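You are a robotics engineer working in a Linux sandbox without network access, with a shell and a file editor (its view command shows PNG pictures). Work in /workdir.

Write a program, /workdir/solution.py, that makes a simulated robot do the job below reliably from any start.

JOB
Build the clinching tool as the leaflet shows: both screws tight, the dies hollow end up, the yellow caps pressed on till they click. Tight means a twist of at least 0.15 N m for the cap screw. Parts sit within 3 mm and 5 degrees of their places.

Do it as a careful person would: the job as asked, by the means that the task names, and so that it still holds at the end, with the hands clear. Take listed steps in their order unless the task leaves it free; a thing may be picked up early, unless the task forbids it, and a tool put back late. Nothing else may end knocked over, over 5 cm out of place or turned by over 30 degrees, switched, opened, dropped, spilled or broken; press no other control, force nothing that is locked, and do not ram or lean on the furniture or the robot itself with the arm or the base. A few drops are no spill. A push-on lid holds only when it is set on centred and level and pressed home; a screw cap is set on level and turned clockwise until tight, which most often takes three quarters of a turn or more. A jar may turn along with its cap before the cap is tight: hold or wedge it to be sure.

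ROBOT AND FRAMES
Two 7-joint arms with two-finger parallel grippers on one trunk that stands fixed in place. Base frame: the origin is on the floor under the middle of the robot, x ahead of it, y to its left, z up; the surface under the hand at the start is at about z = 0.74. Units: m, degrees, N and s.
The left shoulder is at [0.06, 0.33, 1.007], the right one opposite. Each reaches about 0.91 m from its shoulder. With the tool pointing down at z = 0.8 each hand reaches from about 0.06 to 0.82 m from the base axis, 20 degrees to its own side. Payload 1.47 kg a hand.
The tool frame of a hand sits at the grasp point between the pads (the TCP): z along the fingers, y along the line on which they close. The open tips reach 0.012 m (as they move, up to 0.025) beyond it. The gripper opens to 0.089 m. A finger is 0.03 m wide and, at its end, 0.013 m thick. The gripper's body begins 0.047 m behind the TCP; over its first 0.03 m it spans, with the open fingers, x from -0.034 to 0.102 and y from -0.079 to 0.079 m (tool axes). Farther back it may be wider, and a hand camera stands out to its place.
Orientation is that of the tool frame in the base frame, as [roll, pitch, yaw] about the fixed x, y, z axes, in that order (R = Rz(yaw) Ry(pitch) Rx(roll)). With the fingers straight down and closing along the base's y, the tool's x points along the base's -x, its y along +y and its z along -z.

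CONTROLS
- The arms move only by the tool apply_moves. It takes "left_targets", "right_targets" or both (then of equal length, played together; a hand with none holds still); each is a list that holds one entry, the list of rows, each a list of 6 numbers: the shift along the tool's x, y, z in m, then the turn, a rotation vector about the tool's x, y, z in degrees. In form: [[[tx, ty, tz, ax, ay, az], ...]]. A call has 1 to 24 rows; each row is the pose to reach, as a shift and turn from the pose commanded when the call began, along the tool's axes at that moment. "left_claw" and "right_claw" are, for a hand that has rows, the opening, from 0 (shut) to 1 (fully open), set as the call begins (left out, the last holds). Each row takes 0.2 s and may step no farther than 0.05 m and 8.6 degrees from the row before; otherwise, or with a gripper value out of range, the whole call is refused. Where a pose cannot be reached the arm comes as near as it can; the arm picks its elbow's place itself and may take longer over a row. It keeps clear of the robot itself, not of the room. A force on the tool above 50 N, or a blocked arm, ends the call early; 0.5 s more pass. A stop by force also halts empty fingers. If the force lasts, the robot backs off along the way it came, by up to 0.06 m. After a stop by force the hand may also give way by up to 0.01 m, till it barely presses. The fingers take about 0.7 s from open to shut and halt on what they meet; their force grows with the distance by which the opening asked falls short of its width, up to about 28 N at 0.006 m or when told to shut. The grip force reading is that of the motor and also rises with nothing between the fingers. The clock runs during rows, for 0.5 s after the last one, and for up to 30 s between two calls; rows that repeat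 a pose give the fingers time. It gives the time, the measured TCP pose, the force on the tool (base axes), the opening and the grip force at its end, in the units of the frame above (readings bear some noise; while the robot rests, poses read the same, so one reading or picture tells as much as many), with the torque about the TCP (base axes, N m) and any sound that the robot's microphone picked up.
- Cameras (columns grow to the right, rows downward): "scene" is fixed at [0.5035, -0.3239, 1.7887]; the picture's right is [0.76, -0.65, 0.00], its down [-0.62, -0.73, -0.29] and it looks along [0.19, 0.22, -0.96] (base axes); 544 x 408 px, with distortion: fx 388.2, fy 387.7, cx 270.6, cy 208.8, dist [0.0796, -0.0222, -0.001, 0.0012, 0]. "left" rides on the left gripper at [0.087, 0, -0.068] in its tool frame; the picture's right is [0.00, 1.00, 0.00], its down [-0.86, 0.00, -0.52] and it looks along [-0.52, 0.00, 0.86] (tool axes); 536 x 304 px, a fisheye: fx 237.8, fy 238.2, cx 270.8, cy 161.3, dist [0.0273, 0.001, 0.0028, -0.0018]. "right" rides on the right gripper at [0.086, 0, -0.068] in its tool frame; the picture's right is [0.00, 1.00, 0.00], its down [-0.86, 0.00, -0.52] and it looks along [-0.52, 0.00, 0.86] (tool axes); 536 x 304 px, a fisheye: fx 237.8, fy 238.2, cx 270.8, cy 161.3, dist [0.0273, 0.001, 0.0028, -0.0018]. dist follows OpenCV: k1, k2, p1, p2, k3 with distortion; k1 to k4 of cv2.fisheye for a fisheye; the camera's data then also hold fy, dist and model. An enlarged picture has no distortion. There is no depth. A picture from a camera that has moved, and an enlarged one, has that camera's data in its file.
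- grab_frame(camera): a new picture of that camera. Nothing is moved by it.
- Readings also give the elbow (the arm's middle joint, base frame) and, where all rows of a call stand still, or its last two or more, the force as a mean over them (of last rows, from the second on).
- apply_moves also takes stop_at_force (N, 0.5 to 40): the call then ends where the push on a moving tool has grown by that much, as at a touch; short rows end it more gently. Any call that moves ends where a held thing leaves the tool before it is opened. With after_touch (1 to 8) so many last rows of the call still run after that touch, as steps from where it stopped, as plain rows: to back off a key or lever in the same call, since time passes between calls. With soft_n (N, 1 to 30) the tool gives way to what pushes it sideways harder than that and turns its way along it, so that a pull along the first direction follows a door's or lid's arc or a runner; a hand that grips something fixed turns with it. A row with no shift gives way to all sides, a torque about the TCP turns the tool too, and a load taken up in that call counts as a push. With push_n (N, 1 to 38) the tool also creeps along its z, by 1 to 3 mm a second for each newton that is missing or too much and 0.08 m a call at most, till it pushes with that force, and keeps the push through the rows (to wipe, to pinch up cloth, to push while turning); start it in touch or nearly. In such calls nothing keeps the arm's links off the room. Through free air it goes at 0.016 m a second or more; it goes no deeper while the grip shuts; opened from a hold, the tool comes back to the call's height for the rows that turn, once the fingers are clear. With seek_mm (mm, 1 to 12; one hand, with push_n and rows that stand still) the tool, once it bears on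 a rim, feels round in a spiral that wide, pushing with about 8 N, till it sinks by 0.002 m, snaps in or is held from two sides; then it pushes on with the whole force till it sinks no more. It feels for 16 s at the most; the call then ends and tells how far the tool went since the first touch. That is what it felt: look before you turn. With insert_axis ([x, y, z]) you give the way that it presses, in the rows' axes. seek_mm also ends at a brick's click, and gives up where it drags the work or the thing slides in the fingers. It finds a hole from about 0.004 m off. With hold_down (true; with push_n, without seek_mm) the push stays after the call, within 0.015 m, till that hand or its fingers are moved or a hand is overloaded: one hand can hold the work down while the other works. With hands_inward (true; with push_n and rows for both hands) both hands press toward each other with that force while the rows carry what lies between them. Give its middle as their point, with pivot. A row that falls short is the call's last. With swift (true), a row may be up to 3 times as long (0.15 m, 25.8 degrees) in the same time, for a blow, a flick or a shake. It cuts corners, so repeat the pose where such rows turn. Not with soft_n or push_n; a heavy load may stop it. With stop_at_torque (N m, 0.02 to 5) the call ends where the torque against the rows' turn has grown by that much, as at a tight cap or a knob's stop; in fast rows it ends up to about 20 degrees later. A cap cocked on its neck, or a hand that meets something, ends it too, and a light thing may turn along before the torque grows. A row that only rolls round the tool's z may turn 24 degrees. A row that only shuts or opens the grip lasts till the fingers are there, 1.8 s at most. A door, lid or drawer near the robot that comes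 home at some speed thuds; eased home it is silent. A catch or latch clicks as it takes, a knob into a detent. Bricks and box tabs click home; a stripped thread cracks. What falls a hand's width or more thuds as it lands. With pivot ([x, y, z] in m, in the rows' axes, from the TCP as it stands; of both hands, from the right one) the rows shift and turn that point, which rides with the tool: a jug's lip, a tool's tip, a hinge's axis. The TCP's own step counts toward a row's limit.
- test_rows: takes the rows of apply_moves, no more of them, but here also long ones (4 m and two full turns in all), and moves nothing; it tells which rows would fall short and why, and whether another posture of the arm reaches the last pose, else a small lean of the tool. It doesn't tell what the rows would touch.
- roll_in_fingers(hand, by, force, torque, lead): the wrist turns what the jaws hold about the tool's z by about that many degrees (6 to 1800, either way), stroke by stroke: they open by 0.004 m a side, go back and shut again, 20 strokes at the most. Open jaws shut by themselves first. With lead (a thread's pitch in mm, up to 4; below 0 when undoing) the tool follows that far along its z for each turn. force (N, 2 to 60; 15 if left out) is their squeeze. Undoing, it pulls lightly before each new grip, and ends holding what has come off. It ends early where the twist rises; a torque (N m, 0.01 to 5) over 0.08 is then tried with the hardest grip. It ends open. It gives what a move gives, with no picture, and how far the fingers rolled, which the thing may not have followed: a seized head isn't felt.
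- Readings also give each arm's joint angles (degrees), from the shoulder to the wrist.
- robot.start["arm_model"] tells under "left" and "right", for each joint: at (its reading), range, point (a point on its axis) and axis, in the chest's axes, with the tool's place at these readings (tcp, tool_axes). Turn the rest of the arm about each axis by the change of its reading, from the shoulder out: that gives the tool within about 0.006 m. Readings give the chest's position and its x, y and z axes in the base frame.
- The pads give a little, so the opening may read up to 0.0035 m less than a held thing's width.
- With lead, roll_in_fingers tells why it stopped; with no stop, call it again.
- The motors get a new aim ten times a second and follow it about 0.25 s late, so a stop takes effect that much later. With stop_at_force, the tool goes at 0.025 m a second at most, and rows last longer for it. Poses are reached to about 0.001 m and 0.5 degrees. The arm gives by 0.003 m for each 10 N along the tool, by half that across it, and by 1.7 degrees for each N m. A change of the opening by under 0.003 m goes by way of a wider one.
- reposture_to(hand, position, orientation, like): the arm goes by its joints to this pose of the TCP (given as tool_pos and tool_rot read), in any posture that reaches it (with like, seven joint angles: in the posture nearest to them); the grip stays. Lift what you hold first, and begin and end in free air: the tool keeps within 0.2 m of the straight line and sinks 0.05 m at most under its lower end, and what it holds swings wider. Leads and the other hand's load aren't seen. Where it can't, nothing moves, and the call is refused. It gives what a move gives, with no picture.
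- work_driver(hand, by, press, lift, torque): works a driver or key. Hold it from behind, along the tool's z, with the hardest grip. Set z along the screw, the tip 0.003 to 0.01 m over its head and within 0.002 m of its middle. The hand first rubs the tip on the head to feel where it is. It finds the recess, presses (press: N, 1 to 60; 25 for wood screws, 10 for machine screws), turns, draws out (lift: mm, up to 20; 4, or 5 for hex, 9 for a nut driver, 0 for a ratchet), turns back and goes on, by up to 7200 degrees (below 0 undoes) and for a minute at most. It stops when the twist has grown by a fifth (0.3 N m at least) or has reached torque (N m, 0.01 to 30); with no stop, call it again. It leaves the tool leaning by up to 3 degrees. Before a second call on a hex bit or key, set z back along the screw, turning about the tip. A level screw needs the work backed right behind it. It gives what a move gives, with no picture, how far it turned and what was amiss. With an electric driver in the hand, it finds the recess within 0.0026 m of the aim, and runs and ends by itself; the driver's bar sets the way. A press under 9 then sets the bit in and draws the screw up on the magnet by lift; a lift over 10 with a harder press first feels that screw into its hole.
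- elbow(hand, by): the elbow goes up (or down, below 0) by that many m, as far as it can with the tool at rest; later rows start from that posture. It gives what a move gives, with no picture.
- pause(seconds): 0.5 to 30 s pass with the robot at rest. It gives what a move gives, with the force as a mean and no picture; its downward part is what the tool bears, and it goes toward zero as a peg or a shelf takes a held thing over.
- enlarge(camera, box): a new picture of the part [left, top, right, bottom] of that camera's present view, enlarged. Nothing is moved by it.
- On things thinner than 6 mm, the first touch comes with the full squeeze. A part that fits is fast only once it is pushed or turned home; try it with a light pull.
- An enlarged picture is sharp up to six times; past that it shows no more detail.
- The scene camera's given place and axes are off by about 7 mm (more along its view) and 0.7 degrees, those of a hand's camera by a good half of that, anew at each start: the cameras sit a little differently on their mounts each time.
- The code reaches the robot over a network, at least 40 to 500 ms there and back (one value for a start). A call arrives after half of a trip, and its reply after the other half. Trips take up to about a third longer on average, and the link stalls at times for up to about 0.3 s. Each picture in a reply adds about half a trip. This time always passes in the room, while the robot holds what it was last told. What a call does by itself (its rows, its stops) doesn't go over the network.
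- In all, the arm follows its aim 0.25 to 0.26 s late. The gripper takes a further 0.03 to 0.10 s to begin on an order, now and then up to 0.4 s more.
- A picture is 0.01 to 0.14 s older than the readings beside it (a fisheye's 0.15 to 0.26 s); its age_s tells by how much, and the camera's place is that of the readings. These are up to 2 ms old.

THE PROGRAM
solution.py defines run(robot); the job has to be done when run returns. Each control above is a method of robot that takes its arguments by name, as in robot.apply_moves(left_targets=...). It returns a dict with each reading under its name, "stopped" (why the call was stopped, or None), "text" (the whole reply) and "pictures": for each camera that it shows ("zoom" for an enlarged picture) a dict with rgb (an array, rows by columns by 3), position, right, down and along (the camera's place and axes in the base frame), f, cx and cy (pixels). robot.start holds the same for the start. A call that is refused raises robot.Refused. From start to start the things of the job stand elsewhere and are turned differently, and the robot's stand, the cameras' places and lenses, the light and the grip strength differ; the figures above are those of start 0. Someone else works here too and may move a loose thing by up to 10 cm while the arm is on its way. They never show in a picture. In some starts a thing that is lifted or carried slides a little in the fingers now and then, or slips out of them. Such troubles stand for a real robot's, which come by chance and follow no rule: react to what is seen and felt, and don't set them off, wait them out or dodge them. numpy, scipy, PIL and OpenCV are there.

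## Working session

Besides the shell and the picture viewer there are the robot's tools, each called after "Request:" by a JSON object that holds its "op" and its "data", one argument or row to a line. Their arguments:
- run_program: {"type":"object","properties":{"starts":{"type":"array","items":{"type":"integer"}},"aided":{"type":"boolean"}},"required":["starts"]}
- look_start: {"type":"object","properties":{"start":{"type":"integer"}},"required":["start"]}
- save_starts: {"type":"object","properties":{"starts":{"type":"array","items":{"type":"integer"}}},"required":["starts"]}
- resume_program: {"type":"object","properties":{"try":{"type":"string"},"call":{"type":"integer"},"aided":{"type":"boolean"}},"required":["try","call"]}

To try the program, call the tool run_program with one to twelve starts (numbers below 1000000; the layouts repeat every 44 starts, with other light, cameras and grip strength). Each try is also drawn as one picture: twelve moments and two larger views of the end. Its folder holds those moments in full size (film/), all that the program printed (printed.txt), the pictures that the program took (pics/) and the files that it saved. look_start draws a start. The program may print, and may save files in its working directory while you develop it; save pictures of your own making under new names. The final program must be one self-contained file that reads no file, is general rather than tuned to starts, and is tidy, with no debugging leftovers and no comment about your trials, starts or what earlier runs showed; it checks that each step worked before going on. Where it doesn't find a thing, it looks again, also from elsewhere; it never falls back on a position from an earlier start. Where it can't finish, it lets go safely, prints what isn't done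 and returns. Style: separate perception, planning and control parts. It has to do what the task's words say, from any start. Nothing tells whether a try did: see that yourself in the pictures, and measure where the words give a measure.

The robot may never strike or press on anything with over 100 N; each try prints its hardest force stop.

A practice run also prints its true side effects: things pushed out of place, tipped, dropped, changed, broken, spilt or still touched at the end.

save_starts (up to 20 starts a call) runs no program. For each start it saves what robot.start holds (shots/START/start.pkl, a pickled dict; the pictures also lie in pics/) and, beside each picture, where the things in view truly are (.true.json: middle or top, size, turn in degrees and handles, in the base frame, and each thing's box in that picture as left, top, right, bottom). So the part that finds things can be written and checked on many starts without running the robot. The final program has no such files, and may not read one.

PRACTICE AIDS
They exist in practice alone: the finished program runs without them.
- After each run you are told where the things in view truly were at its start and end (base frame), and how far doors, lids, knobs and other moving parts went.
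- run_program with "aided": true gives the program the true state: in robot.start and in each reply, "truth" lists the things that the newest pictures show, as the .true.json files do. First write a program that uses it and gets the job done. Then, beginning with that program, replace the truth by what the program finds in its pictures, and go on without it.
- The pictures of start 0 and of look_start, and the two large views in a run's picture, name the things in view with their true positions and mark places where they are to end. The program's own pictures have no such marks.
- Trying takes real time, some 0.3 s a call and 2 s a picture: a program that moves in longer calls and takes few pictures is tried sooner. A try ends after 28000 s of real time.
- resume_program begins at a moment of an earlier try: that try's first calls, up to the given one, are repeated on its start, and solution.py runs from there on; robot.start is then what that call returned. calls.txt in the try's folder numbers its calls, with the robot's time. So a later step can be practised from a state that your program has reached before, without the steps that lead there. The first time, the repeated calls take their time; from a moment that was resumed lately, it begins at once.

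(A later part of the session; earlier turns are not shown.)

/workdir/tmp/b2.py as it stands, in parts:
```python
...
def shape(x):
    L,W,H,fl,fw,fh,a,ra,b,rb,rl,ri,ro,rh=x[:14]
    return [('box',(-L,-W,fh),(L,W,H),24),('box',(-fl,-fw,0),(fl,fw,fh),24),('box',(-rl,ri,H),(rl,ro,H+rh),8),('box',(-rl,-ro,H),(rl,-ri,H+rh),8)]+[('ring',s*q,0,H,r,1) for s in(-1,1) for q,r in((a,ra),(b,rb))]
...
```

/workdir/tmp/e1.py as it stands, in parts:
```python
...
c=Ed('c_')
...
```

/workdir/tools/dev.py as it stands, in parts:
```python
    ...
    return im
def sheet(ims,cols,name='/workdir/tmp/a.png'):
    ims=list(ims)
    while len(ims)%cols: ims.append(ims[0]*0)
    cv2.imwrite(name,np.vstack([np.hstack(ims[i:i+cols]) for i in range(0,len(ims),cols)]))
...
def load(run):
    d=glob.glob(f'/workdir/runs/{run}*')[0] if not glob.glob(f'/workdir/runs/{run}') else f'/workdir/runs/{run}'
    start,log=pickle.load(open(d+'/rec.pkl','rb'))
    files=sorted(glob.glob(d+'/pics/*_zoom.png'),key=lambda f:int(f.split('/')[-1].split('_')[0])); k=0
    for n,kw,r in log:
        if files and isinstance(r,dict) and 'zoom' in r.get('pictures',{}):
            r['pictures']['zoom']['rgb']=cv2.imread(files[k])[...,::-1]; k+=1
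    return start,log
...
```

Request:
{"op": "run_program", "data": {
  "starts": [28,29,30,31,32,33,34,35]
}}

```text
start 28: the program ran to its end; ended at 1044 s after 581 calls; force stops 0; side effects: none; picture: runs/033_start28/film.png
truly, at the start (base frame, m): die block middle [0.354, 0.447, 0.749], turned -66.0 degrees; clinch die middle [0.327, 0.166, 0.755], turned 56.0 degrees; guide pillar middle [0.519, 0.357, 0.792], turned -28.0 degrees; die spring middle [0.684, -0.152, 0.762], turned -51.0 degrees; clinch die middle [0.683, 0.281, 0.755], turned 108.0 degrees; guide pillar middle [0.581, 0.526, 0.792], turned 99.0 degrees; die spring middle [0.606, -0.153, 0.762], turned -86.0 degrees; punch plate middle [0.624, 0.013, 0.77], turned 57.0 degrees; cap screw middle [0.641, 0.224, 0.756], turned -155.0 degrees; stop cap middle [0.429, -0.19, 0.75], turned 141.0 degrees; cap screw middle [0.675, 0.377, 0.756], turned -129.0 degrees; stop cap middle [0.476, -0.266, 0.75], turned 78.0 degrees; t-handle hex key middle [0.44, -0.382, 0.811], turned -90.0 degrees
truly, at the end (base frame, m): die block middle [0.47, 0.0, 0.774], turned -90.0 degrees; clinch die middle [0.47, -0.015, 0.78], turned 12.0 degrees; guide pillar middle [0.47, -0.084, 0.797], turned -86.0 degrees; die spring middle [0.471, 0.085, 0.792], turned -51.0 degrees; clinch die middle [0.47, 0.013, 0.78], turned 25.0 degrees; guide pillar middle [0.47, 0.084, 0.797], turned 42.0 degrees; die spring middle [0.471, -0.084, 0.792], turned -50.0 degrees; punch plate middle [0.471, 0.0, 0.83], turned 90.0 degrees; cap screw middle [0.47, -0.04, 0.775], turned 109.0 degrees; stop cap middle [0.47, -0.084, 0.844], turned 147.0 degrees; stop cap middle [0.47, 0.084,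 0.844], turned 112.0 degrees; t-handle hex key middle [0.44, -0.381, 0.811], turned -90.0 degrees
The clinching tool is built, with both screws at 0.36 N m or more.

start 29: the program ran to its end; ended at 997 s after 588 calls; force stops 0; side effects: none; picture: runs/033_start29/film.png
truly, at the start (base frame, m): die block middle [0.335, 0.327, 0.749], turned -69.0 degrees; clinch die middle [0.3, 0.5, 0.755], turned 22.0 degrees; guide pillar middle [0.499, 0.294, 0.792], turned 35.0 degrees; die spring middle [0.431, -0.144, 0.762], turned 57.0 degrees; clinch die middle [0.632, 0.199, 0.755], turned 74.0 degrees; guide pillar middle [0.415, 0.369, 0.792], turned 118.0 degrees; die spring middle [0.371, -0.077, 0.762], turned -148.0 degrees; punch plate middle [0.555, -0.038, 0.766], turned -129.0 degrees; cap screw middle [0.576, 0.086, 0.756], turned -65.0 degrees; stop cap middle [0.308, 0.01, 0.75], turned 124.0 degrees; cap screw middle [0.57, 0.229, 0.756], turned 24.0 degrees; stop cap middle [0.34, 0.089, 0.75], turned -52.0 degrees; t-handle hex key middle [0.44, -0.282, 0.811], turned -90.0 degrees; leaflet middle [0.827, 0.119, 0.873], turned -77.0 degrees
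truly, at the end (base frame, m): die block middle [0.47, 0.101, 0.774], turned -90.0 degrees; clinch die middle [0.47, 0.114, 0.78], turned -98.0 degrees; guide pillar middle [0.47, 0.016, 0.797], turned 7.0 degrees; die spring middle [0.471, 0.184, 0.792], turned 86.0 degrees; clinch die middle [0.47, 0.087, 0.78], turned 5.0 degrees; guide pillar middle [0.47, 0.184, 0.797], turned 94.0 degrees; die spring middle [0.471, 0.016, 0.792], turned -149.0 degrees; punch plate middle [0.471, 0.1, 0.83], turned -90.0 degrees; cap screw middle [0.47, 0.06, 0.775], turned -76.0 degrees; stop cap middle [0.47, 0.184, 0.844], turned 160.0 degrees; cap screw middle [0.47, 0.14, 0.775], turned -9.0 degrees; stop cap middle [0.47, 0.016, 0.844], turned -30.0 degrees; t-handle hex key middle [0.441, -0.279, 0.811], turned -90.0 degrees
Trying to fit die block 1 of 1: the die block could not be gripped.
The clinching tool is built, with both screws at 0.35 N m or more.

start 30: the program ran to its end; ended at 1030 s after 598 calls; force stops 0; side effects: none; picture: runs/033_start30/film.png
truly, at the start (base frame, m): die block middle [0.653, 0.405, 0.749], turned -155.0 degrees; clinch die middle [0.355, 0.173, 0.755], turned 30.0 degrees; guide pillar middle [0.424, 0.401, 0.792], turned 133.0 degrees; die spring middle [0.364, -0.098, 0.762], turned 113.0 degrees; clinch die middle [0.583, 0.203, 0.755], turned 126.0 degrees; guide pillar middle [0.338, 0.269, 0.792], turned -82.0 degrees; die spring middle [0.65, 0.005, 0.762], turned -7.0 degrees; punch plate middle [0.568, -0.096, 0.77], turned 8.0 degrees; cap screw middle [0.63, 0.138, 0.756], turned 79.0 degrees; stop cap middle [0.341, -0.165, 0.75], turned -49.0 degrees; cap screw middle [0.594,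 0.051, 0.756], turned -158.0 degrees; stop cap middle [0.643, -0.234, 0.75], turned 148.0 degrees; t-handle hex key middle [0.44, -0.282, 0.811], turned -90.0 degrees
truly, at the end (base frame, m): die block middle [0.47, 0.1, 0.774], turned 90.0 degrees; clinch die middle [0.47, 0.086, 0.78], turned 62.0 degrees; guide pillar middle [0.47, 0.184, 0.797], turned 84.0 degrees; die spring middle [0.469, 0.016, 0.792], turned 135.0 degrees; clinch die middle [0.47, 0.114, 0.78], turned 41.0 degrees; guide pillar middle [0.47, 0.016, 0.797], turned -107.0 degrees; die spring middle [0.47, 0.185, 0.792], turned 14.0 degrees; punch plate middle [0.47, 0.1, 0.83], turned 90.0 degrees; cap screw middle [0.47, 0.14, 0.775], turned 48.0 degrees; stop cap middle [0.47, 0.016, 0.844], turned -7.0 degrees; cap screw middle [0.47, 0.06, 0.775], turned -177.0 degrees; stop cap middle [0.47, 0.184, 0.844], turned -135.0 degrees; t-handle hex key middle [0.441, -0.278, 0.811], turned -90.0 degrees
The clinching tool is built, with both screws at 0.36 N m or more.

start 31: the program ran to its end; ended at 1104 s after 585 calls; force stops 0; side effects: none; picture: runs/033_start31/film.png
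truly, at the start (base frame, m): die block middle [0.455, 0.389, 0.749], turned 134.0 degrees; clinch die middle [0.362, 0.215, 0.755], turned -96.0 degrees; guide pillar middle [0.609, 0.283, 0.792], turned 149.0 degrees; die spring middle [0.306, 0.112, 0.762], turned -44.0 degrees; clinch die middle [0.664, 0.376, 0.755], turned 116.0 degrees; guide pillar middle [0.39, 0.52, 0.792], turned 164.0 degrees; die spring middle [0.342, 0.169, 0.762], turned 104.0 degrees; punch plate middle [0.545, -0.004, 0.772], turned 76.0 degrees; cap screw middle [0.565, 0.225, 0.756], turned 98.0 degrees; stop cap middle [0.637, 0.098, 0.75], turned 81.0 degrees; cap screw middle [0.504, 0.485, 0.756], turned 111.0 degrees; stop cap middle [0.66, -0.112, 0.75], turned 153.0 degrees; t-handle hex key middle [0.44, -0.232, 0.811], turned -90.0 degrees; leaflet middle [0.854, 0.108, 0.873], turned -108.0 degrees
truly, at the end (base frame, m): die block middle [0.47, 0.15, 0.774], turned 90.0 degrees; clinch die middle [0.471, 0.136, 0.78], turned -62.0 degrees; guide pillar middle [0.47, 0.066, 0.797], turned 117.0 degrees; die spring middle [0.47, 0.234, 0.792], turned -15.0 degrees; clinch die middle [0.47, 0.164, 0.78], turned 22.0 degrees; guide pillar middle [0.47, 0.234, 0.797], turned 144.0 degrees; die spring middle [0.47, 0.066, 0.792], turned 105.0 degrees; punch plate middle [0.47, 0.15, 0.83], turned 90.0 degrees; cap screw middle [0.47, 0.11, 0.775], turned 143.0 degrees; stop cap middle [0.47, 0.066, 0.844], turned 80.0 degrees; cap screw middle [0.47, 0.19, 0.775], turned 35.0 degrees; stop cap middle [0.47, 0.234, 0.844], turned -133.0 degrees; t-handle hex key middle [0.44, -0.23, 0.811], turned -90.0 degrees
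The clinching tool is built, with both screws at 0.34 N m or more.

start 32: the program ran to its end; ended at 1135 s after 629 calls; force stops 0; side effects: none; picture: runs/033_start32/film.png
truly, at the start (base frame, m): die block middle [0.283, -0.053, 0.749], turned 113.0 degrees; clinch die middle [0.333, 0.133, 0.755], turned 108.0 degrees; guide pillar middle [0.409, 0.202, 0.792], turned -160.0 degrees; die spring middle [0.69, -0.265, 0.762], turned 29.0 degrees; clinch die middle [0.575, 0.438, 0.755], turned 96.0 degrees; guide pillar middle [0.408, 0.325, 0.792], turned -177.0 degrees; die spring middle [0.4, -0.278, 0.762], turned 12.0 degrees; punch plate middle [0.33, -0.371, 0.77], turned -84.0 degrees; cap screw middle [0.491, 0.377, 0.756], turned -28.0 degrees; stop cap middle [0.588, -0.183, 0.75], turned 7.0 degrees; cap screw middle [0.271, 0.349, 0.756], turned -50.0 degrees; stop cap middle [0.534, -0.012, 0.75], turned -121.0 degrees; t-handle hex key middle [0.39, -0.382, 0.811], turned -90.0 degrees; leaflet middle [0.705, 0.092, 0.873], turned -89.0 degrees
truly, at the end (base frame, m): die block middle [0.42, 0.0, 0.774], turned 90.0 degrees; clinch die middle [0.42, -0.014, 0.78], turned 119.0 degrees; guide pillar middle [0.42, -0.084, 0.797], turned 176.0 degrees; die spring middle [0.421, 0.084, 0.792], turned 83.0 degrees; clinch die middle [0.42, 0.014, 0.78], turned 1.0 degrees; guide pillar middle [0.42, 0.084, 0.797], turned 152.0 degrees; die spring middle [0.42, -0.084, 0.792], turned -15.0 degrees; punch plate middle [0.42, 0.0, 0.83], turned -90.0 degrees; cap screw middle [0.42, 0.04, 0.775], turned -69.0 degrees; stop cap middle [0.42, 0.084, 0.844], turned 77.0 degrees; cap screw middle [0.42, -0.04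, 0.775], turned -54.0 degrees; stop cap middle [0.42, -0.084, 0.844], turned -122.0 degrees; t-handle hex key middle [0.39, -0.381, 0.811], turned -90.0 degrees
Trying to fit die block 1 of 1: the die block could not be gripped.
The clinching tool is built, with both screws at 0.35 N m or more.

start 33: the program ran to its end; ended at 989 s after 560 calls; force stops 0; side effects: none; picture: runs/033_start33/film.png
truly, at the start (base frame, m): die block middle [0.336, 0.264, 0.749], turned 85.0 degrees; clinch die middle [0.417, 0.528, 0.755], turned -167.0 degrees; guide pillar middle [0.637, 0.302, 0.792], turned -129.0 degrees; die spring middle [0.365, 0.129, 0.762], turned -173.0 degrees; clinch die middle [0.463, 0.348, 0.755], turned 70.0 degrees; guide pillar middle [0.524, 0.298, 0.792], turned 37.0 degrees; die spring middle [0.34, 0.067, 0.762], turned -61.0 degrees; punch plate middle [0.571, -0.086, 0.766], turned -16.0 degrees; cap screw middle [0.749, 0.393, 0.756], turned 47.0 degrees; stop cap middle [0.635, 0.074, 0.75], turned -131.0 degrees; cap screw middle [0.675, 0.032, 0.756], turned 161.0 degrees; stop cap middle [0.571, 0.034, 0.75], turned 102.0 degrees; t-handle hex key middle [0.44, -0.282, 0.811], turned -90.0 degrees
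truly, at the end (base frame, m): die block middle [0.47, 0.1, 0.774], turned 90.0 degrees; clinch die middle [0.47, 0.114, 0.78], turned 88.0 degrees; guide pillar middle [0.47, 0.184, 0.797], turned -152.0 degrees; die spring middle [0.47, 0.184, 0.792], turned -145.0 degrees; clinch die middle [0.47, 0.086, 0.78], turned -133.0 degrees; guide pillar middle [0.47, 0.016, 0.797], turned 6.0 degrees; die spring middle [0.47, 0.016, 0.792], turned -58.0 degrees; punch plate middle [0.47, 0.1, 0.83], turned -90.0 degrees; cap screw middle [0.47, 0.14, 0.775], turned -85.0 degrees; stop cap middle [0.47, 0.184, 0.844], turned -106.0 degrees; cap screw middle [0.47, 0.06, 0.775], turned 128.0 degrees; stop cap middle [0.47, 0.016, 0.844], turned 73.0 degrees; t-handle hex key middle [0.44, -0.282, 0.811], turned -90.0 degrees
The clinching tool is built, with both screws at 0.33 N m or more.

start 34: the program ran to its end; ended at 1098 s after 589 calls; force stops 0; side effects: none; picture: runs/033_start34/film.png
truly, at the start (base frame, m): die block middle [0.376, 0.333, 0.749], turned 3.0 degrees; clinch die middle [0.413, 0.162, 0.755], turned -1.0 degrees; guide pillar middle [0.652, 0.159, 0.792], turned -60.0 degrees; die spring middle [0.737, -0.026, 0.762], turned 101.0 degrees; clinch die middle [0.505, 0.272, 0.755], turned 55.0 degrees; guide pillar middle [0.722, 0.425, 0.792], turned 96.0 degrees; die spring middle [0.43, -0.162, 0.762], turned -80.0 degrees; punch plate middle [0.57, -0.245, 0.769], turned 173.0 degrees; cap screw middle [0.756, 0.275, 0.756], turned -150.0 degrees; stop cap middle [0.613, -0.113, 0.75], turned 22.0 degrees; cap screw middle [0.713, 0.039, 0.756], turned -167.0 degrees; stop cap middle [0.435, -0.097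, 0.75], turned 114.0 degrees; t-handle hex key middle [0.49, -0.332, 0.811], turned -90.0 degrees
truly, at the end (base frame, m): die block middle [0.52, 0.05, 0.774], turned -90.0 degrees; clinch die middle [0.52, 0.036, 0.78], turned 23.0 degrees; guide pillar middle [0.52, -0.034, 0.797], turned -88.0 degrees; die spring middle [0.52, 0.134, 0.792], turned 135.0 degrees; clinch die middle [0.52, 0.063, 0.78], turned -32.0 degrees; guide pillar middle [0.52, 0.134, 0.797], turned 69.0 degrees; die spring middle [0.521, -0.034, 0.792], turned -88.0 degrees; punch plate middle [0.52, 0.049, 0.83], turned -90.0 degrees; cap screw middle [0.52, 0.09, 0.775], turned 165.0 degrees; stop cap middle [0.52, 0.134, 0.844], turned 76.0 degrees; cap screw middle [0.52, 0.01, 0.775], turned 158.0 degrees; stop cap middle [0.52, -0.034, 0.844], turned 148.0 degrees; t-handle hex key middle [0.489, -0.331, 0.811], turned -90.0 degrees
The clinching tool is built, with both screws at 0.35 N m or more.

start 35: the program ran to its end; ended at 1665 s after 936 calls; force stops 0; side effects: none; picture: runs/033_start35/film.png
truly, at the start (base frame, m): die block middle [0.581, 0.287, 0.749], turned -111.0 degrees; clinch die middle [0.576, 0.501, 0.755], turned 174.0 degrees; guide pillar middle [0.569, 0.385, 0.792], turned 156.0 degrees; die spring middle [0.519, 0.08, 0.762], turned -60.0 degrees; clinch die middle [0.798, 0.289, 0.755], turned 87.0 degrees; guide pillar middle [0.458, 0.208, 0.792], turned -59.0 degrees; die spring middle [0.564, -0.227, 0.762], turned 171.0 degrees; punch plate middle [0.541, -0.041, 0.776], turned 171.0 degrees; cap screw middle [0.796, 0.108, 0.756], turned 98.0 degrees; stop cap middle [0.716, -0.081, 0.75], turned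 130.0 degrees; cap screw middle [0.816, 0.345, 0.756], turned -138.0 degrees; stop cap middle [0.765, 0.005, 0.75], turned 115.0 degrees; t-handle hex key middle [0.59, -0.332, 0.811], turned -90.0 degrees
truly, at the end (base frame, m): die block middle [0.62, 0.049, 0.774], turned -90.0 degrees; clinch die middle [0.62, 0.063, 0.78], turned 67.0 degrees; guide pillar middle [0.62, 0.134, 0.797], turned 133.0 degrees; die spring middle [0.62, 0.134, 0.792], turned -45.0 degrees; clinch die middle [0.62, 0.035, 0.78], turned 131.0 degrees; guide pillar middle [0.62, -0.034, 0.797], turned 98.0 degrees; die spring middle [0.62, -0.033, 0.792], turned 118.0 degrees; punch plate middle [0.619, 0.05, 0.83], turned -90.0 degrees; cap screw middle [0.62, 0.01, 0.775], turned 60.0 degrees; stop cap middle [0.62, -0.034, 0.844], turned 163.0 degrees; cap screw middle [0.62, 0.09, 0.775], turned -178.0 degrees; stop cap middle [0.62, 0.134, 0.844], turned 120.0 degrees; t-handle hex key middle [0.59, -0.331, 0.811], turned -90.0 degrees
Trying to tighten the screws: the key cannot be turned in this grip.
Trying to fit die 1 of 2: the die could not be gripped.
Trying to fit pillar 1 of 2: the pillar has slipped out of the fingers.
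Trying to fit pillar 1 of 2: the pillar could not be gripped.
Trying to fit pillar 1 of 2: the pillar has slipped out of the fingers.
Trying to fit spring 1 of 2: the spring has slipped out of the fingers.
The clinching tool is built, with both screws at 0.39 N m or more.
```

```bash
cd /workdir; ls runs/033_start35 runs/033_start35/film; ls runs/033_start35/pics | head -8; cat runs/033_start35/pics/$(ls runs/033_start35/pics | grep zoom.json | head -1); echo; sed -n 1,5p runs/033_start35/calls.txt | cut -c1-250; wc runs/033_start35/calls.txt
```

```text
runs/033_start35:
calls.txt
film
film.png
pics
printed.txt
solution.py

runs/033_start35/film:
00_0s.png
01_42s.png
02_101s.png
03_171s.png
04_281s.png
05_389s.png
06_598s.png
07_823s.png
08_1025s.png
09_1199s.png
10_1479s.png
11_1665s.png
000_left.json
000_left.png
000_right.json
000_right.png
000_scene.json
000_scene.png
008_zoom.json
008_zoom.png
{"position": [0.5026, 0.1605, 1.2673], "right": [-0.3424, -0.9396, -0.0041], "down": [-0.9287, 0.3391, -0.1503], "along": [0.1426, -0.0476, -0.9886], "f": 199.1, "cx": 267.3, "cy": 285.2, "age_s": 0.242}
1 1.0 s apply_moves
2 2.0 s apply_moves
3 5.8 s reposture_to
4 9.4 s reposture_to
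5 11.7 s apply_moves
  936  3744 21774 runs/033_start35/calls.txt
```

```bash
cd /workdir; cat > tools/verify2.py <<'E'
"""verify2.py RUN start:x:y ... : best close-up of both dies in the block, and the last look, for clean runs."""
import sys,glob,json,cv2,numpy as np
ims=[]
def crop(a,c,r,tag):
    s=120/r; M=np.array([[s,0,120-c[0]*s],[0,s,120-c[1]*s]])
    o=cv2.warpAffine(cv2.GaussianBlur(a,(0,0),max(0.3,0.4/s)),M,(240,240),flags=cv2.INTER_CUBIC)
    o=np.uint8(255*(o/255.)**0.75); cv2.putText(o,tag,(3,14),0,0.5,(0,255,255),1); return o
for arg in sys.argv[2:]:
    s,x,y=arg.split(':'); x,y=float(x),float(y)
    fs=sorted(glob.glob(f'/workdir/runs/{sys.argv[1]}_start{s}/pics/*_zoom.json'),key=lambda f:int(f.split('/')[-1].split('_')[0]))
    best=(0,None)
    def proj(j,P):
        q=(np.atleast_2d(P)-j['position'])@np.array([j['right'],j['down'],j['along']]).T
        return q[:,:2]/q[:,2:]*j['f']+[j['cx'],j['cy']],q[:,2]
    for f in fs[20:]:
        j=json.load(open(f)); d=np.linalg.norm(np.subtract(j['position'],[x,y,.795]))
        if d>0.3: continue
        a=cv2.imread(f[:-4]+'png'); sc=[]
        for dy in (-.014,.014):
            u,z=proj(j,[x,y+dy,.795]); r=int(.012*j['f']/z[0]); u=u[0].astype(int)
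            if min(u)<r or u[0]>a.shape[1]-r or u[1]>a.shape[0]-r: sc.append(0); continue
            p=a[u[1]-r:u[1]+r,u[0]-r:u[0]+r].astype(float)+6
            sc.append(np.mean(np.log(p[...,2]/p[...,0])>0.3))
        v=min(sc)*(j['position'][2]-.795)/d
        if v>best[0]: best=(v,f)
    j=json.load(open(best[1])); u,z=proj(j,[x,y,.79])
    ims.append(crop(cv2.imread(best[1][:-4]+'png'),u[0],.058*j['f']/z[0],s+' #'+best[1].split('/')[-1][:-10]))
    j=json.load(open(fs[-2])); u,z=proj(j,[x,y,.81])
    ims.append(crop(cv2.imread(fs[-2][:-4]+'png'),u[0],.14*j['f']/z[0],'end'))
while len(ims)%4: ims.append(ims[0]*0)
cv2.imwrite('/workdir/tmp/a.png',np.vstack([np.hstack(ims[i:i+4]) for i in range(0,len(ims),4)]))
E
python3 tools/verify2.py 033 28:.47:0 29:.47:.1 30:.47:.1 31:.47:.15 32:.42:0 33:.47:.1 34:.52:.05 35:.62:.05
```

```text
(no output)
```

View /workdir/tmp/a.png

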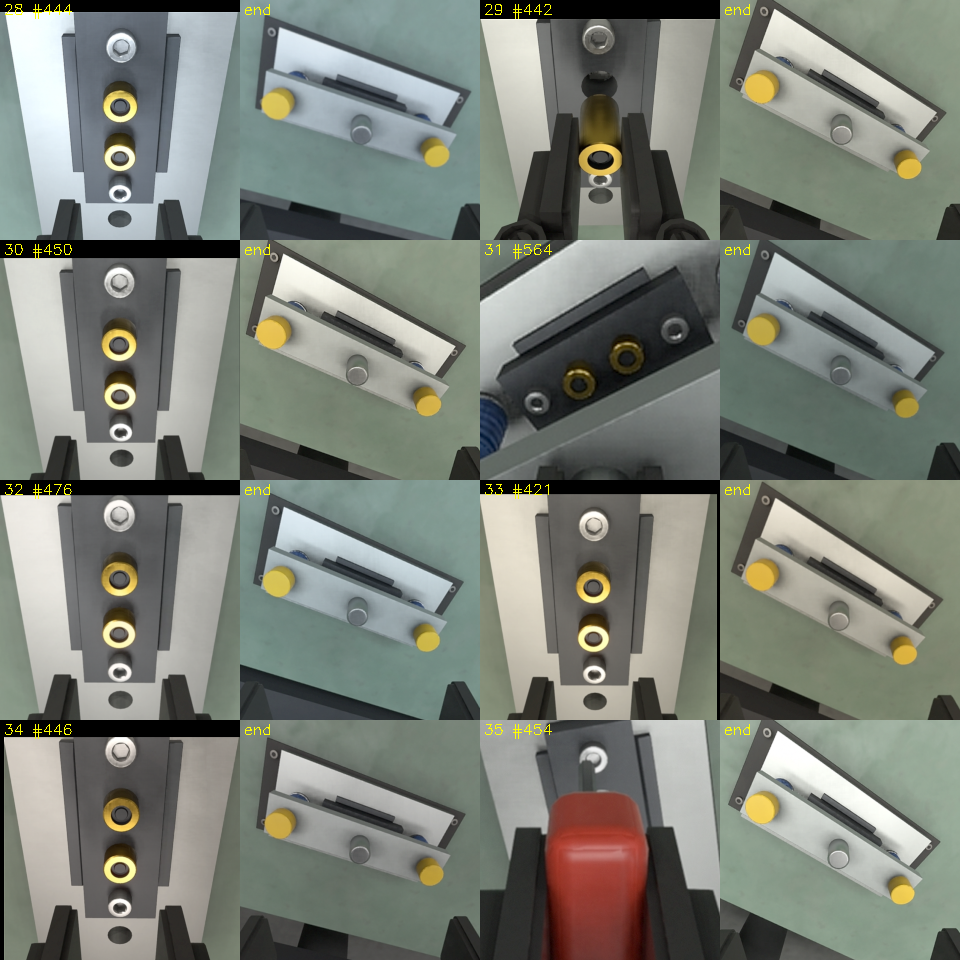

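```bash
cd /workdir; python3 - <<'E'
s=open('/workdir/tools/verify2.py').read()
s=s.replace("sc.append(np.mean(np.log(p[...,2]/p[...,0])>0.3))","sc.append(np.mean((np.log(p[...,1]/p[...,0])>0.25)&(p[...,2]>p[...,1])))")
s=s.replace("        if v>best[0]: best=(v,f)","        if v>0.12 and max(sc)<0.45: best=(v,f)")
open('/workdir/tools/verify2.py','w').write(s)
E
python3 tools/verify2.py 033 29:.47:.1 35:.62:.05
```

```text
(no output)
```

View /workdir/tmp/a.png

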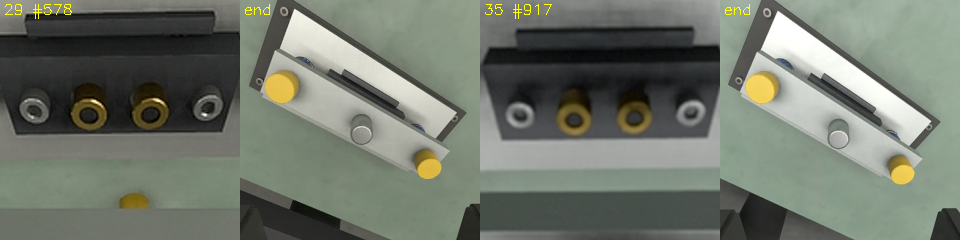

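View /workdir/runs/033_start35/film.png

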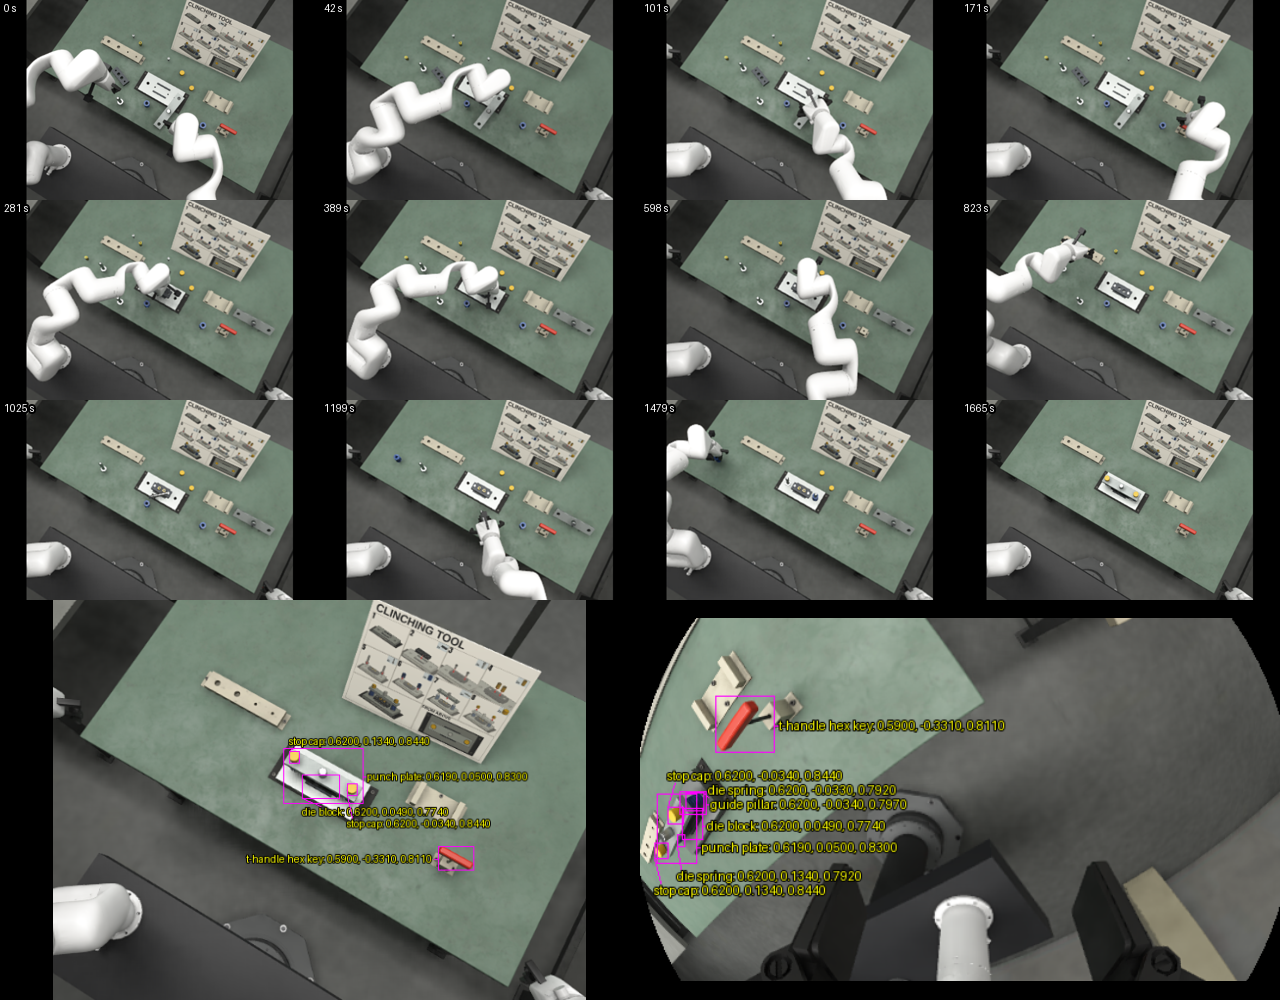

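```bash
cd /workdir; python3 - <<'E'
import glob,cv2,numpy as np
fs=sorted(glob.glob('/workdir/runs/033_start35/pics/*_zoom.png'),key=lambda f:int(f.split('/')[-1].split('_')[0]))
ims=[]
for f in fs:
    n=int(f.split('/')[-1].split('_')[0])
    if 370<n<500:
        a=cv2.imread(f); s=200/max(a.shape[:2]); a=cv2.resize(a,None,fx=s,fy=s,interpolation=cv2.INTER_AREA); o=np.zeros((200,200,3),np.uint8); o[:a.shape[0],:a.shape[1]]=a[:200,:200]
        cv2.putText(o,str(n),(3,14),0,0.5,(0,255,255),1); ims.append(o)
while len(ims)%5: ims.append(ims[0]*0)
cv2.imwrite('/workdir/tmp/a.png',np.vstack([np.hstack(ims[i:i+5]) for i in range(0,len(ims),5)]))
E
```

```text
(no output)
```

View /workdir/tmp/a.png

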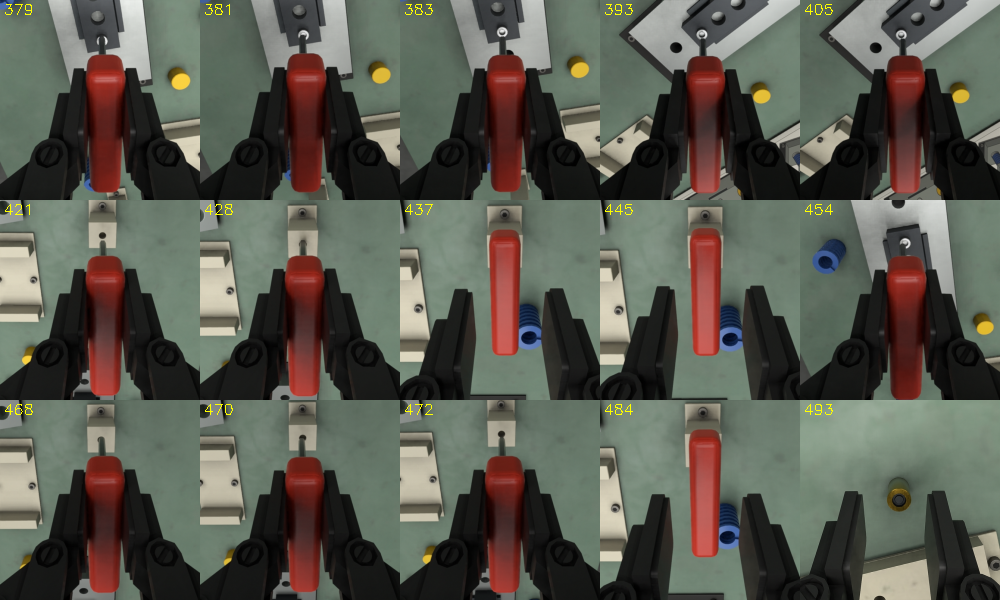

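Request:
{"op": "run_program", "data": {
  "starts": [36,37,38,39,40,41,42,43]
}}

```text
start 36: the program ran to its end; ended at 1086 s after 605 calls; force stops 0; side effects: none; picture: runs/034_start36/film.png
truly, at the start (base frame, m): die block middle [0.36, 0.226, 0.749], turned 41.0 degrees; clinch die middle [0.435, 0.391, 0.755], turned -74.0 degrees; guide pillar middle [0.531, 0.234, 0.792], turned 30.0 degrees; die spring middle [0.305, -0.118, 0.762], turned -6.0 degrees; clinch die middle [0.655, 0.319, 0.755], turned -91.0 degrees; guide pillar middle [0.58, 0.071, 0.792], turned 79.0 degrees; die spring middle [0.637, -0.175, 0.762], turned -126.0 degrees; punch plate middle [0.553, -0.102, 0.77], turned 77.0 degrees; cap screw middle [0.469, 0.162, 0.756], turned -166.0 degrees; stop cap middle [0.324, -0.058, 0.75], turned -27.0 degrees; cap screw middle [0.599, 0.244, 0.756], turned -159.0 degrees; stop cap middle [0.296, 0.046, 0.75], turned 102.0 degrees; t-handle hex key middle [0.44, -0.382, 0.811], turned -90.0 degrees
truly, at the end (base frame, m): die block middle [0.47, 0.0, 0.774], turned 90.0 degrees; clinch die middle [0.47, 0.014, 0.78], turned -161.0 degrees; guide pillar middle [0.47, 0.084, 0.797], turned 6.0 degrees; die spring middle [0.47, -0.084, 0.792], turned 20.0 degrees; clinch die middle [0.47, -0.014, 0.78], turned 172.0 degrees; guide pillar middle [0.47, -0.084, 0.797], turned 58.0 degrees; die spring middle [0.47, 0.084, 0.792], turned -121.0 degrees; punch plate middle [0.47, 0.0, 0.83], turned 90.0 degrees; cap screw middle [0.47, -0.04, 0.775], turned 156.0 degrees; stop cap middle [0.47, -0.084, 0.844], turned -34.0 degrees; stop cap middle [0.47, 0.084, 0.844], turned 121.0 degrees; t-handle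 hex key middle [0.441, -0.38, 0.811], turned -90.0 degrees
The clinching tool is built, with both screws at 0.36 N m or more.

start 37: the program ran to its end; ended at 1038 s after 553 calls; force stops 0; side effects: none; picture: runs/034_start37/film.png
truly, at the start (base frame, m): die block middle [0.35, 0.263, 0.749], turned -124.0 degrees; clinch die middle [0.449, 0.452, 0.755], turned 53.0 degrees; guide pillar middle [0.365, 0.542, 0.792], turned -152.0 degrees; die spring middle [0.56, 0.005, 0.762], turned -26.0 degrees; clinch die middle [0.377, 0.436, 0.755], turned 118.0 degrees; guide pillar middle [0.312, 0.453, 0.792], turned -127.0 degrees; die spring middle [0.577, 0.062, 0.762], turned 25.0 degrees; punch plate middle [0.355, -0.006, 0.766], turned 142.0 degrees; cap screw middle [0.436, 0.356, 0.756], turned 97.0 degrees; stop cap middle [0.602, -0.049, 0.75], turned 103.0 degrees; cap screw middle [0.627, 0.136, 0.756], turned 43.0 degrees; stop cap middle [0.448, -0.183, 0.75], turned 141.0 degrees; t-handle hex key middle [0.44, -0.282, 0.811], turned -90.0 degrees
truly, at the end (base frame, m): die block middle [0.47, 0.1, 0.774], turned -90.0 degrees; clinch die middle [0.47, 0.113, 0.78], turned -58.0 degrees; guide pillar middle [0.47, 0.184, 0.797], turned 148.0 degrees; die spring middle [0.47, 0.016, 0.792], turned 16.0 degrees; clinch die middle [0.47, 0.085, 0.78], turned 58.0 degrees; guide pillar middle [0.47, 0.016, 0.797], turned -178.0 degrees; die spring middle [0.47, 0.184, 0.792], turned 68.0 degrees; punch plate middle [0.47, 0.1, 0.83], turned 90.0 degrees; cap screw middle [0.47, 0.14, 0.775], turned 21.0 degrees; stop cap middle [0.47, 0.016, 0.844], turned 94.0 degrees; cap screw middle [0.47, 0.06, 0.775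], turned 13.0 degrees; stop cap middle [0.47, 0.184, 0.844], turned 4.0 degrees; t-handle hex key middle [0.44, -0.28, 0.811], turned -90.0 degrees
The clinching tool is built, with both screws at 0.34 N m or more.

start 38: the program ran to its end; ended at 1803 s after 1012 calls; force stops 0; side effects: none; picture: runs/034_start38/film.png
truly, at the start (base frame, m): die block middle [0.449, 0.265, 0.749], turned 118.0 degrees; clinch die middle [0.433, 0.543, 0.755], turned -154.0 degrees; guide pillar middle [0.325, 0.353, 0.792], turned -165.0 degrees; die spring middle [0.326, 0.031, 0.762], turned -149.0 degrees; clinch die middle [0.739, 0.404, 0.755], turned -113.0 degrees; guide pillar middle [0.466, 0.408, 0.792], turned 96.0 degrees; die spring middle [0.359, -0.032, 0.762], turned 33.0 degrees; punch plate middle [0.541, -0.336, 0.776], turned -103.0 degrees; cap screw middle [0.697, 0.359, 0.756], turned 11.0 degrees; stop cap middle [0.49, -0.155, 0.75], turned -55.0 degrees; cap screw middle [0.587, 0.045, 0.756], turned -46.0 degrees; stop cap middle [0.299, -0.157, 0.75], turned -111.0 degrees; t-handle hex key middle [0.44, -0.332, 0.811], turned -90.0 degrees
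truly, at the end (base frame, m): die block middle [0.47, 0.05, 0.774], turned 90.0 degrees; clinch die middle [0.47, 0.064, 0.78], turned 95.0 degrees; guide pillar middle [0.47, -0.034, 0.797], turned 167.0 degrees; die spring middle [0.47, 0.135, 0.792], turned -143.0 degrees; clinch die middle [0.47, 0.036, 0.78], turned -148.0 degrees; guide pillar middle [0.47, 0.134, 0.797], turned 41.0 degrees; die spring middle [0.47, -0.034, 0.792], turned -88.0 degrees; punch plate middle [0.47, 0.051, 0.83], turned -90.0 degrees; cap screw middle [0.47, 0.09, 0.775], turned 66.0 degrees; stop cap middle [0.47, -0.034, 0.844], turned -55.0 degrees; cap screw middle [0.47, 0.01, 0.775], turned -64.0 degrees; stop cap middle [0.47, 0.134, 0.844], turned -83.0 degrees; t-handle hex key middle [0.44, -0.33, 0.811], turned -90.0 degrees
Trying to fit cap screw 2 of 2: the cap screw has slipped out of the fingers.
Trying to fit spring 1 of 2: the spring has slipped out of the fingers.
Trying to fit punch plate 1 of 1: the punch plate has slipped out of the fingers.
The clinching tool is built, with both screws at 0.36 N m or more.

start 39: the program ran to its end; ended at 969 s after 586 calls; force stops 0; side effects: none; picture: runs/034_start39/film.png
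truly, at the start (base frame, m): die block middle [0.334, 0.264, 0.749], turned 103.0 degrees; clinch die middle [0.423, 0.487, 0.755], turned 19.0 degrees; guide pillar middle [0.6, 0.406, 0.792], turned 172.0 degrees; die spring middle [0.333, 0.023, 0.762], turned -40.0 degrees; clinch die middle [0.475, 0.281, 0.755], turned -170.0 degrees; guide pillar middle [0.402, 0.325, 0.792], turned -169.0 degrees; die spring middle [0.555, 0.092, 0.762], turned -110.0 degrees; punch plate middle [0.52, -0.24, 0.782], turned -90.0 degrees; cap screw middle [0.552, 0.009, 0.756], turned 75.0 degrees; stop cap middle [0.28, -0.23, 0.75], turned 177.0 degrees; cap screw middle [0.448, 0.17, 0.759], turned 111.0 degrees; stop cap middle [0.62, -0.181, 0.75], turned -83.0 degrees; t-handle hex key middle [0.39, -0.332, 0.811], turned -90.0 degrees
truly, at the end (base frame, m): die block middle [0.42, 0.049, 0.774], turned 90.0 degrees; clinch die middle [0.42, 0.063, 0.78], turned -105.0 degrees; guide pillar middle [0.42, 0.134, 0.797], turned 144.0 degrees; die spring middle [0.42, -0.034, 0.792], turned 15.0 degrees; clinch die middle [0.421, 0.035, 0.78], turned 98.0 degrees; guide pillar middle [0.42, -0.034, 0.797], turned 133.0 degrees; die spring middle [0.42, 0.135, 0.792], turned -103.0 degrees; punch plate middle [0.42, 0.05, 0.83], turned -90.0 degrees; cap screw middle [0.42, 0.01, 0.775], turned 63.0 degrees; stop cap middle [0.42, -0.034, 0.844], turned -165.0 degrees; cap screw middle [0.42, 0.09, 0.775], turned 104.0 degrees; stop cap middle [0.42, 0.134, 0.844], turned -52.0 degrees; t-handle hex key middle [0.39, -0.331, 0.811], turned -90.0 degrees
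The clinching tool is built, with both screws at 0.34 N m or more.

start 40: the program ran to its end; ended at 1073 s after 578 calls; force stops 0; side effects: none; picture: runs/034_start40/film.png
truly, at the start (base frame, m): die block middle [0.522, 0.201, 0.749], turned 18.0 degrees; clinch die middle [0.416, 0.211, 0.755], turned -105.0 degrees; guide pillar middle [0.519, 0.333, 0.792], turned -20.0 degrees; die spring middle [0.571, -0.195, 0.762], turned 92.0 degrees; clinch die middle [0.714, 0.1, 0.755], turned -82.0 degrees; guide pillar middle [0.779, 0.214, 0.792], turned -114.0 degrees; die spring middle [0.406, -0.202, 0.762], turned -121.0 degrees; punch plate middle [0.752, -0.262, 0.766], turned 109.0 degrees; cap screw middle [0.735, 0.384, 0.756], turned 23.0 degrees; stop cap middle [0.464, -0.18, 0.75], turned -47.0 degrees; cap screw middle [0.467, -0.08, 0.756], turned -92.0 degrees; stop cap middle [0.437, -0.297, 0.75], turned 25.0 degrees; t-handle hex key middle [0.54, -0.382, 0.811], turned -90.0 degrees
truly, at the end (base frame, m): die block middle [0.57, -0.001, 0.774], turned -90.0 degrees; clinch die middle [0.57, 0.013, 0.78], turned -62.0 degrees; guide pillar middle [0.57, 0.084, 0.797], turned -48.0 degrees; die spring middle [0.57, -0.083, 0.792], turned 62.0 degrees; clinch die middle [0.57, -0.015, 0.78], turned -115.0 degrees; guide pillar middle [0.57, -0.084, 0.797], turned -145.0 degrees; die spring middle [0.571, 0.084, 0.792], turned -53.0 degrees; punch plate middle [0.57, 0.0, 0.83], turned 90.0 degrees; stop cap middle [0.57, -0.084, 0.844], turned -28.0 degrees; cap screw middle [0.57, -0.04, 0.775], turned -109.0 degrees; stop cap middle [0.57, 0.084, 0.844], turned 50.0 degrees; t-handle hex key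 middle [0.54, -0.38, 0.811], turned -90.0 degrees
The clinching tool is built, with both screws at 0.35 N m or more.

start 41: the program ran to its end; ended at 1009 s after 571 calls; force stops 0; side effects: none; picture: runs/034_start41/film.png
truly, at the start (base frame, m): die block middle [0.42, 0.329, 0.749], turned -91.0 degrees; clinch die middle [0.47, 0.435, 0.755], turned 134.0 degrees; guide pillar middle [0.565, 0.198, 0.792], turned 23.0 degrees; die spring middle [0.329, -0.269, 0.762], turned 12.0 degrees; clinch die middle [0.333, 0.458, 0.755], turned 103.0 degrees; guide pillar middle [0.338, 0.227, 0.792], turned -135.0 degrees; die spring middle [0.62, -0.043, 0.762], turned 163.0 degrees; punch plate middle [0.57, -0.198, 0.77], turned -158.0 degrees; cap screw middle [0.601, 0.04, 0.756], turned -117.0 degrees; stop cap middle [0.299, -0.207, 0.75], turned -135.0 degrees; cap screw middle [0.303, 0.136, 0.756], turned -112.0 degrees; stop cap middle [0.348, -0.163, 0.75], turned 91.0 degrees; t-handle hex key middle [0.44, -0.282, 0.811], turned -90.0 degrees; leaflet middle [0.828, 0.133, 0.873], turned -103.0 degrees
truly, at the end (base frame, m): die block middle [0.47, 0.099, 0.774], turned 90.0 degrees; clinch die middle [0.47, 0.085, 0.78], turned 44.0 degrees; guide pillar middle [0.47, 0.016, 0.797], turned -2.0 degrees; die spring middle [0.471, 0.183, 0.792], turned 45.0 degrees; clinch die middle [0.47, 0.113, 0.78], turned -21.0 degrees; guide pillar middle [0.47, 0.184, 0.797], turned -133.0 degrees; die spring middle [0.47, 0.016, 0.792], turned -163.0 degrees; punch plate middle [0.47, 0.1, 0.83], turned -90.0 degrees; cap screw middle [0.47, 0.06, 0.775], turned -131.0 degrees; stop cap middle [0.47, 0.184, 0.844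], turned -86.0 degrees; cap screw middle [0.47, 0.14, 0.775], turned -116.0 degrees; stop cap middle [0.47, 0.016, 0.844], turned 97.0 degrees; t-handle hex key middle [0.439, -0.278, 0.811], turned -90.0 degrees
The clinching tool is built, with both screws at 0.33 N m or more.

start 42: the program ran to its end; ended at 1035 s after 655 calls; force stops 0; side effects: none; picture: runs/034_start42/film.png
truly, at the start (base frame, m): die block middle [0.718, 0.357, 0.749], turned 29.0 degrees; clinch die middle [0.392, 0.447, 0.755], turned 163.0 degrees; guide pillar middle [0.419, 0.395, 0.792], turned 97.0 degrees; die spring middle [0.326, 0.126, 0.762], turned 92.0 degrees; clinch die middle [0.765, 0.437, 0.755], turned 83.0 degrees; guide pillar middle [0.606, 0.173, 0.792], turned 151.0 degrees; die spring middle [0.359, 0.008, 0.762], turned 63.0 degrees; punch plate middle [0.572, -0.348, 0.766], turned -11.0 degrees; cap screw middle [0.503, 0.257, 0.756], turned 146.0 degrees; stop cap middle [0.303, -0.02, 0.75], turned 20.0 degrees; cap screw middle [0.664, 0.173, 0.756], turned 172.0 degrees; stop cap middle [0.635, -0.092, 0.75], turned -54.0 degrees; t-handle hex key middle [0.44, -0.332, 0.811], turned -90.0 degrees; leaflet middle [0.811, 0.033, 0.873], turned -85.0 degrees
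truly, at the end (base frame, m): die block middle [0.47, 0.05, 0.774], turned -90.0 degrees; clinch die middle [0.47, 0.036, 0.78], turned -43.0 degrees; guide pillar middle [0.47, 0.134, 0.797], turned 47.0 degrees; die spring middle [0.47, 0.135, 0.792], turned 101.0 degrees; clinch die middle [0.47, 0.063, 0.78], turned -23.0 degrees; guide pillar middle [0.47, -0.034, 0.797], turned 129.0 degrees; die spring middle [0.47, -0.034, 0.792], turned 74.0 degrees; punch plate middle [0.47, 0.05, 0.83], turned -90.0 degrees; cap screw middle [0.47, 0.01, 0.775], turned 91.0 degrees; stop cap middle [0.47, -0.034, 0.844], turned 37.0 degrees; cap screw middle [0.47, 0.09, 0.775], turned -42.0 degrees; stop cap middle [0.47, 0.134, 0.844], turned -50.0 degrees; t-handle hex key middle [0.44, -0.33, 0.811], turned -90.0 degrees
Trying to fit yellow cap 1 of 2: the yellow cap could not be gripped.
The clinching tool is built, with both screws at 0.36 N m or more.

start 43: the program ran to its end; ended at 1452 s after 717 calls; force stops 0; side effects: none; picture: runs/034_start43/film.png
truly, at the start (base frame, m): die block middle [0.378, 0.395, 0.749], turned 86.0 degrees; clinch die middle [0.306, 0.285, 0.755], turned 102.0 degrees; guide pillar middle [0.43, 0.206, 0.792], turned 25.0 degrees; die spring middle [0.278, -0.183, 0.762], turned 170.0 degrees; clinch die middle [0.452, 0.313, 0.755], turned -11.0 degrees; guide pillar middle [0.625, 0.265, 0.792], turned -34.0 degrees; die spring middle [0.267, 0.055, 0.762], turned -152.0 degrees; punch plate middle [0.456, -0.117, 0.77], turned 179.0 degrees; cap screw middle [0.496, 0.235, 0.76], turned -112.0 degrees; stop cap middle [0.536, -0.027, 0.75], turned -127.0 degrees; cap screw middle [0.514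, 0.097, 0.756], turned 118.0 degrees; stop cap middle [0.319, -0.021, 0.75], turned 23.0 degrees; t-handle hex key middle [0.39, -0.332, 0.811], turned -90.0 degrees; leaflet middle [0.805, -0.039, 0.873], turned -74.0 degrees
truly, at the end (base frame, m): die block middle [0.42, 0.05, 0.774], turned -90.0 degrees; clinch die middle [0.42, 0.036, 0.78], turned 110.0 degrees; guide pillar middle [0.42, -0.034, 0.797], turned -10.0 degrees; die spring middle [0.42, 0.133, 0.792], turned -135.0 degrees; clinch die middle [0.42, 0.064, 0.78], turned -126.0 degrees; guide pillar middle [0.42, 0.134, 0.797], turned -64.0 degrees; die spring middle [0.421, -0.035, 0.792], turned -151.0 degrees; punch plate middle [0.42, 0.049, 0.83], turned -90.0 degrees; cap screw middle [0.42, 0.09, 0.775], turned 133.0 degrees; stop cap middle [0.42, 0.134, 0.844], turned -112.0 degrees; cap screw middle [0.42, 0.01, 0.775], turned 102.0 degrees; stop cap middle [0.42, -0.034, 0.844], turned 121.0 degrees; t-handle hex key middle [0.39, -0.33, 0.811], turned -90.0 degrees
The clinching tool is built, with both screws at 0.34 N m or more.
```

```bash
cd /workdir; cp solution.py tmp/final_034.py; cp -r src tmp/src_034; python3 tools/verify2.py 034 36:.47:0 37:.47:.1 38:.47:.05 39:.42:.05 40:.57:0 41:.47:.1 42:.47:.05 43:.42:.05
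```

```text
(no output)
```

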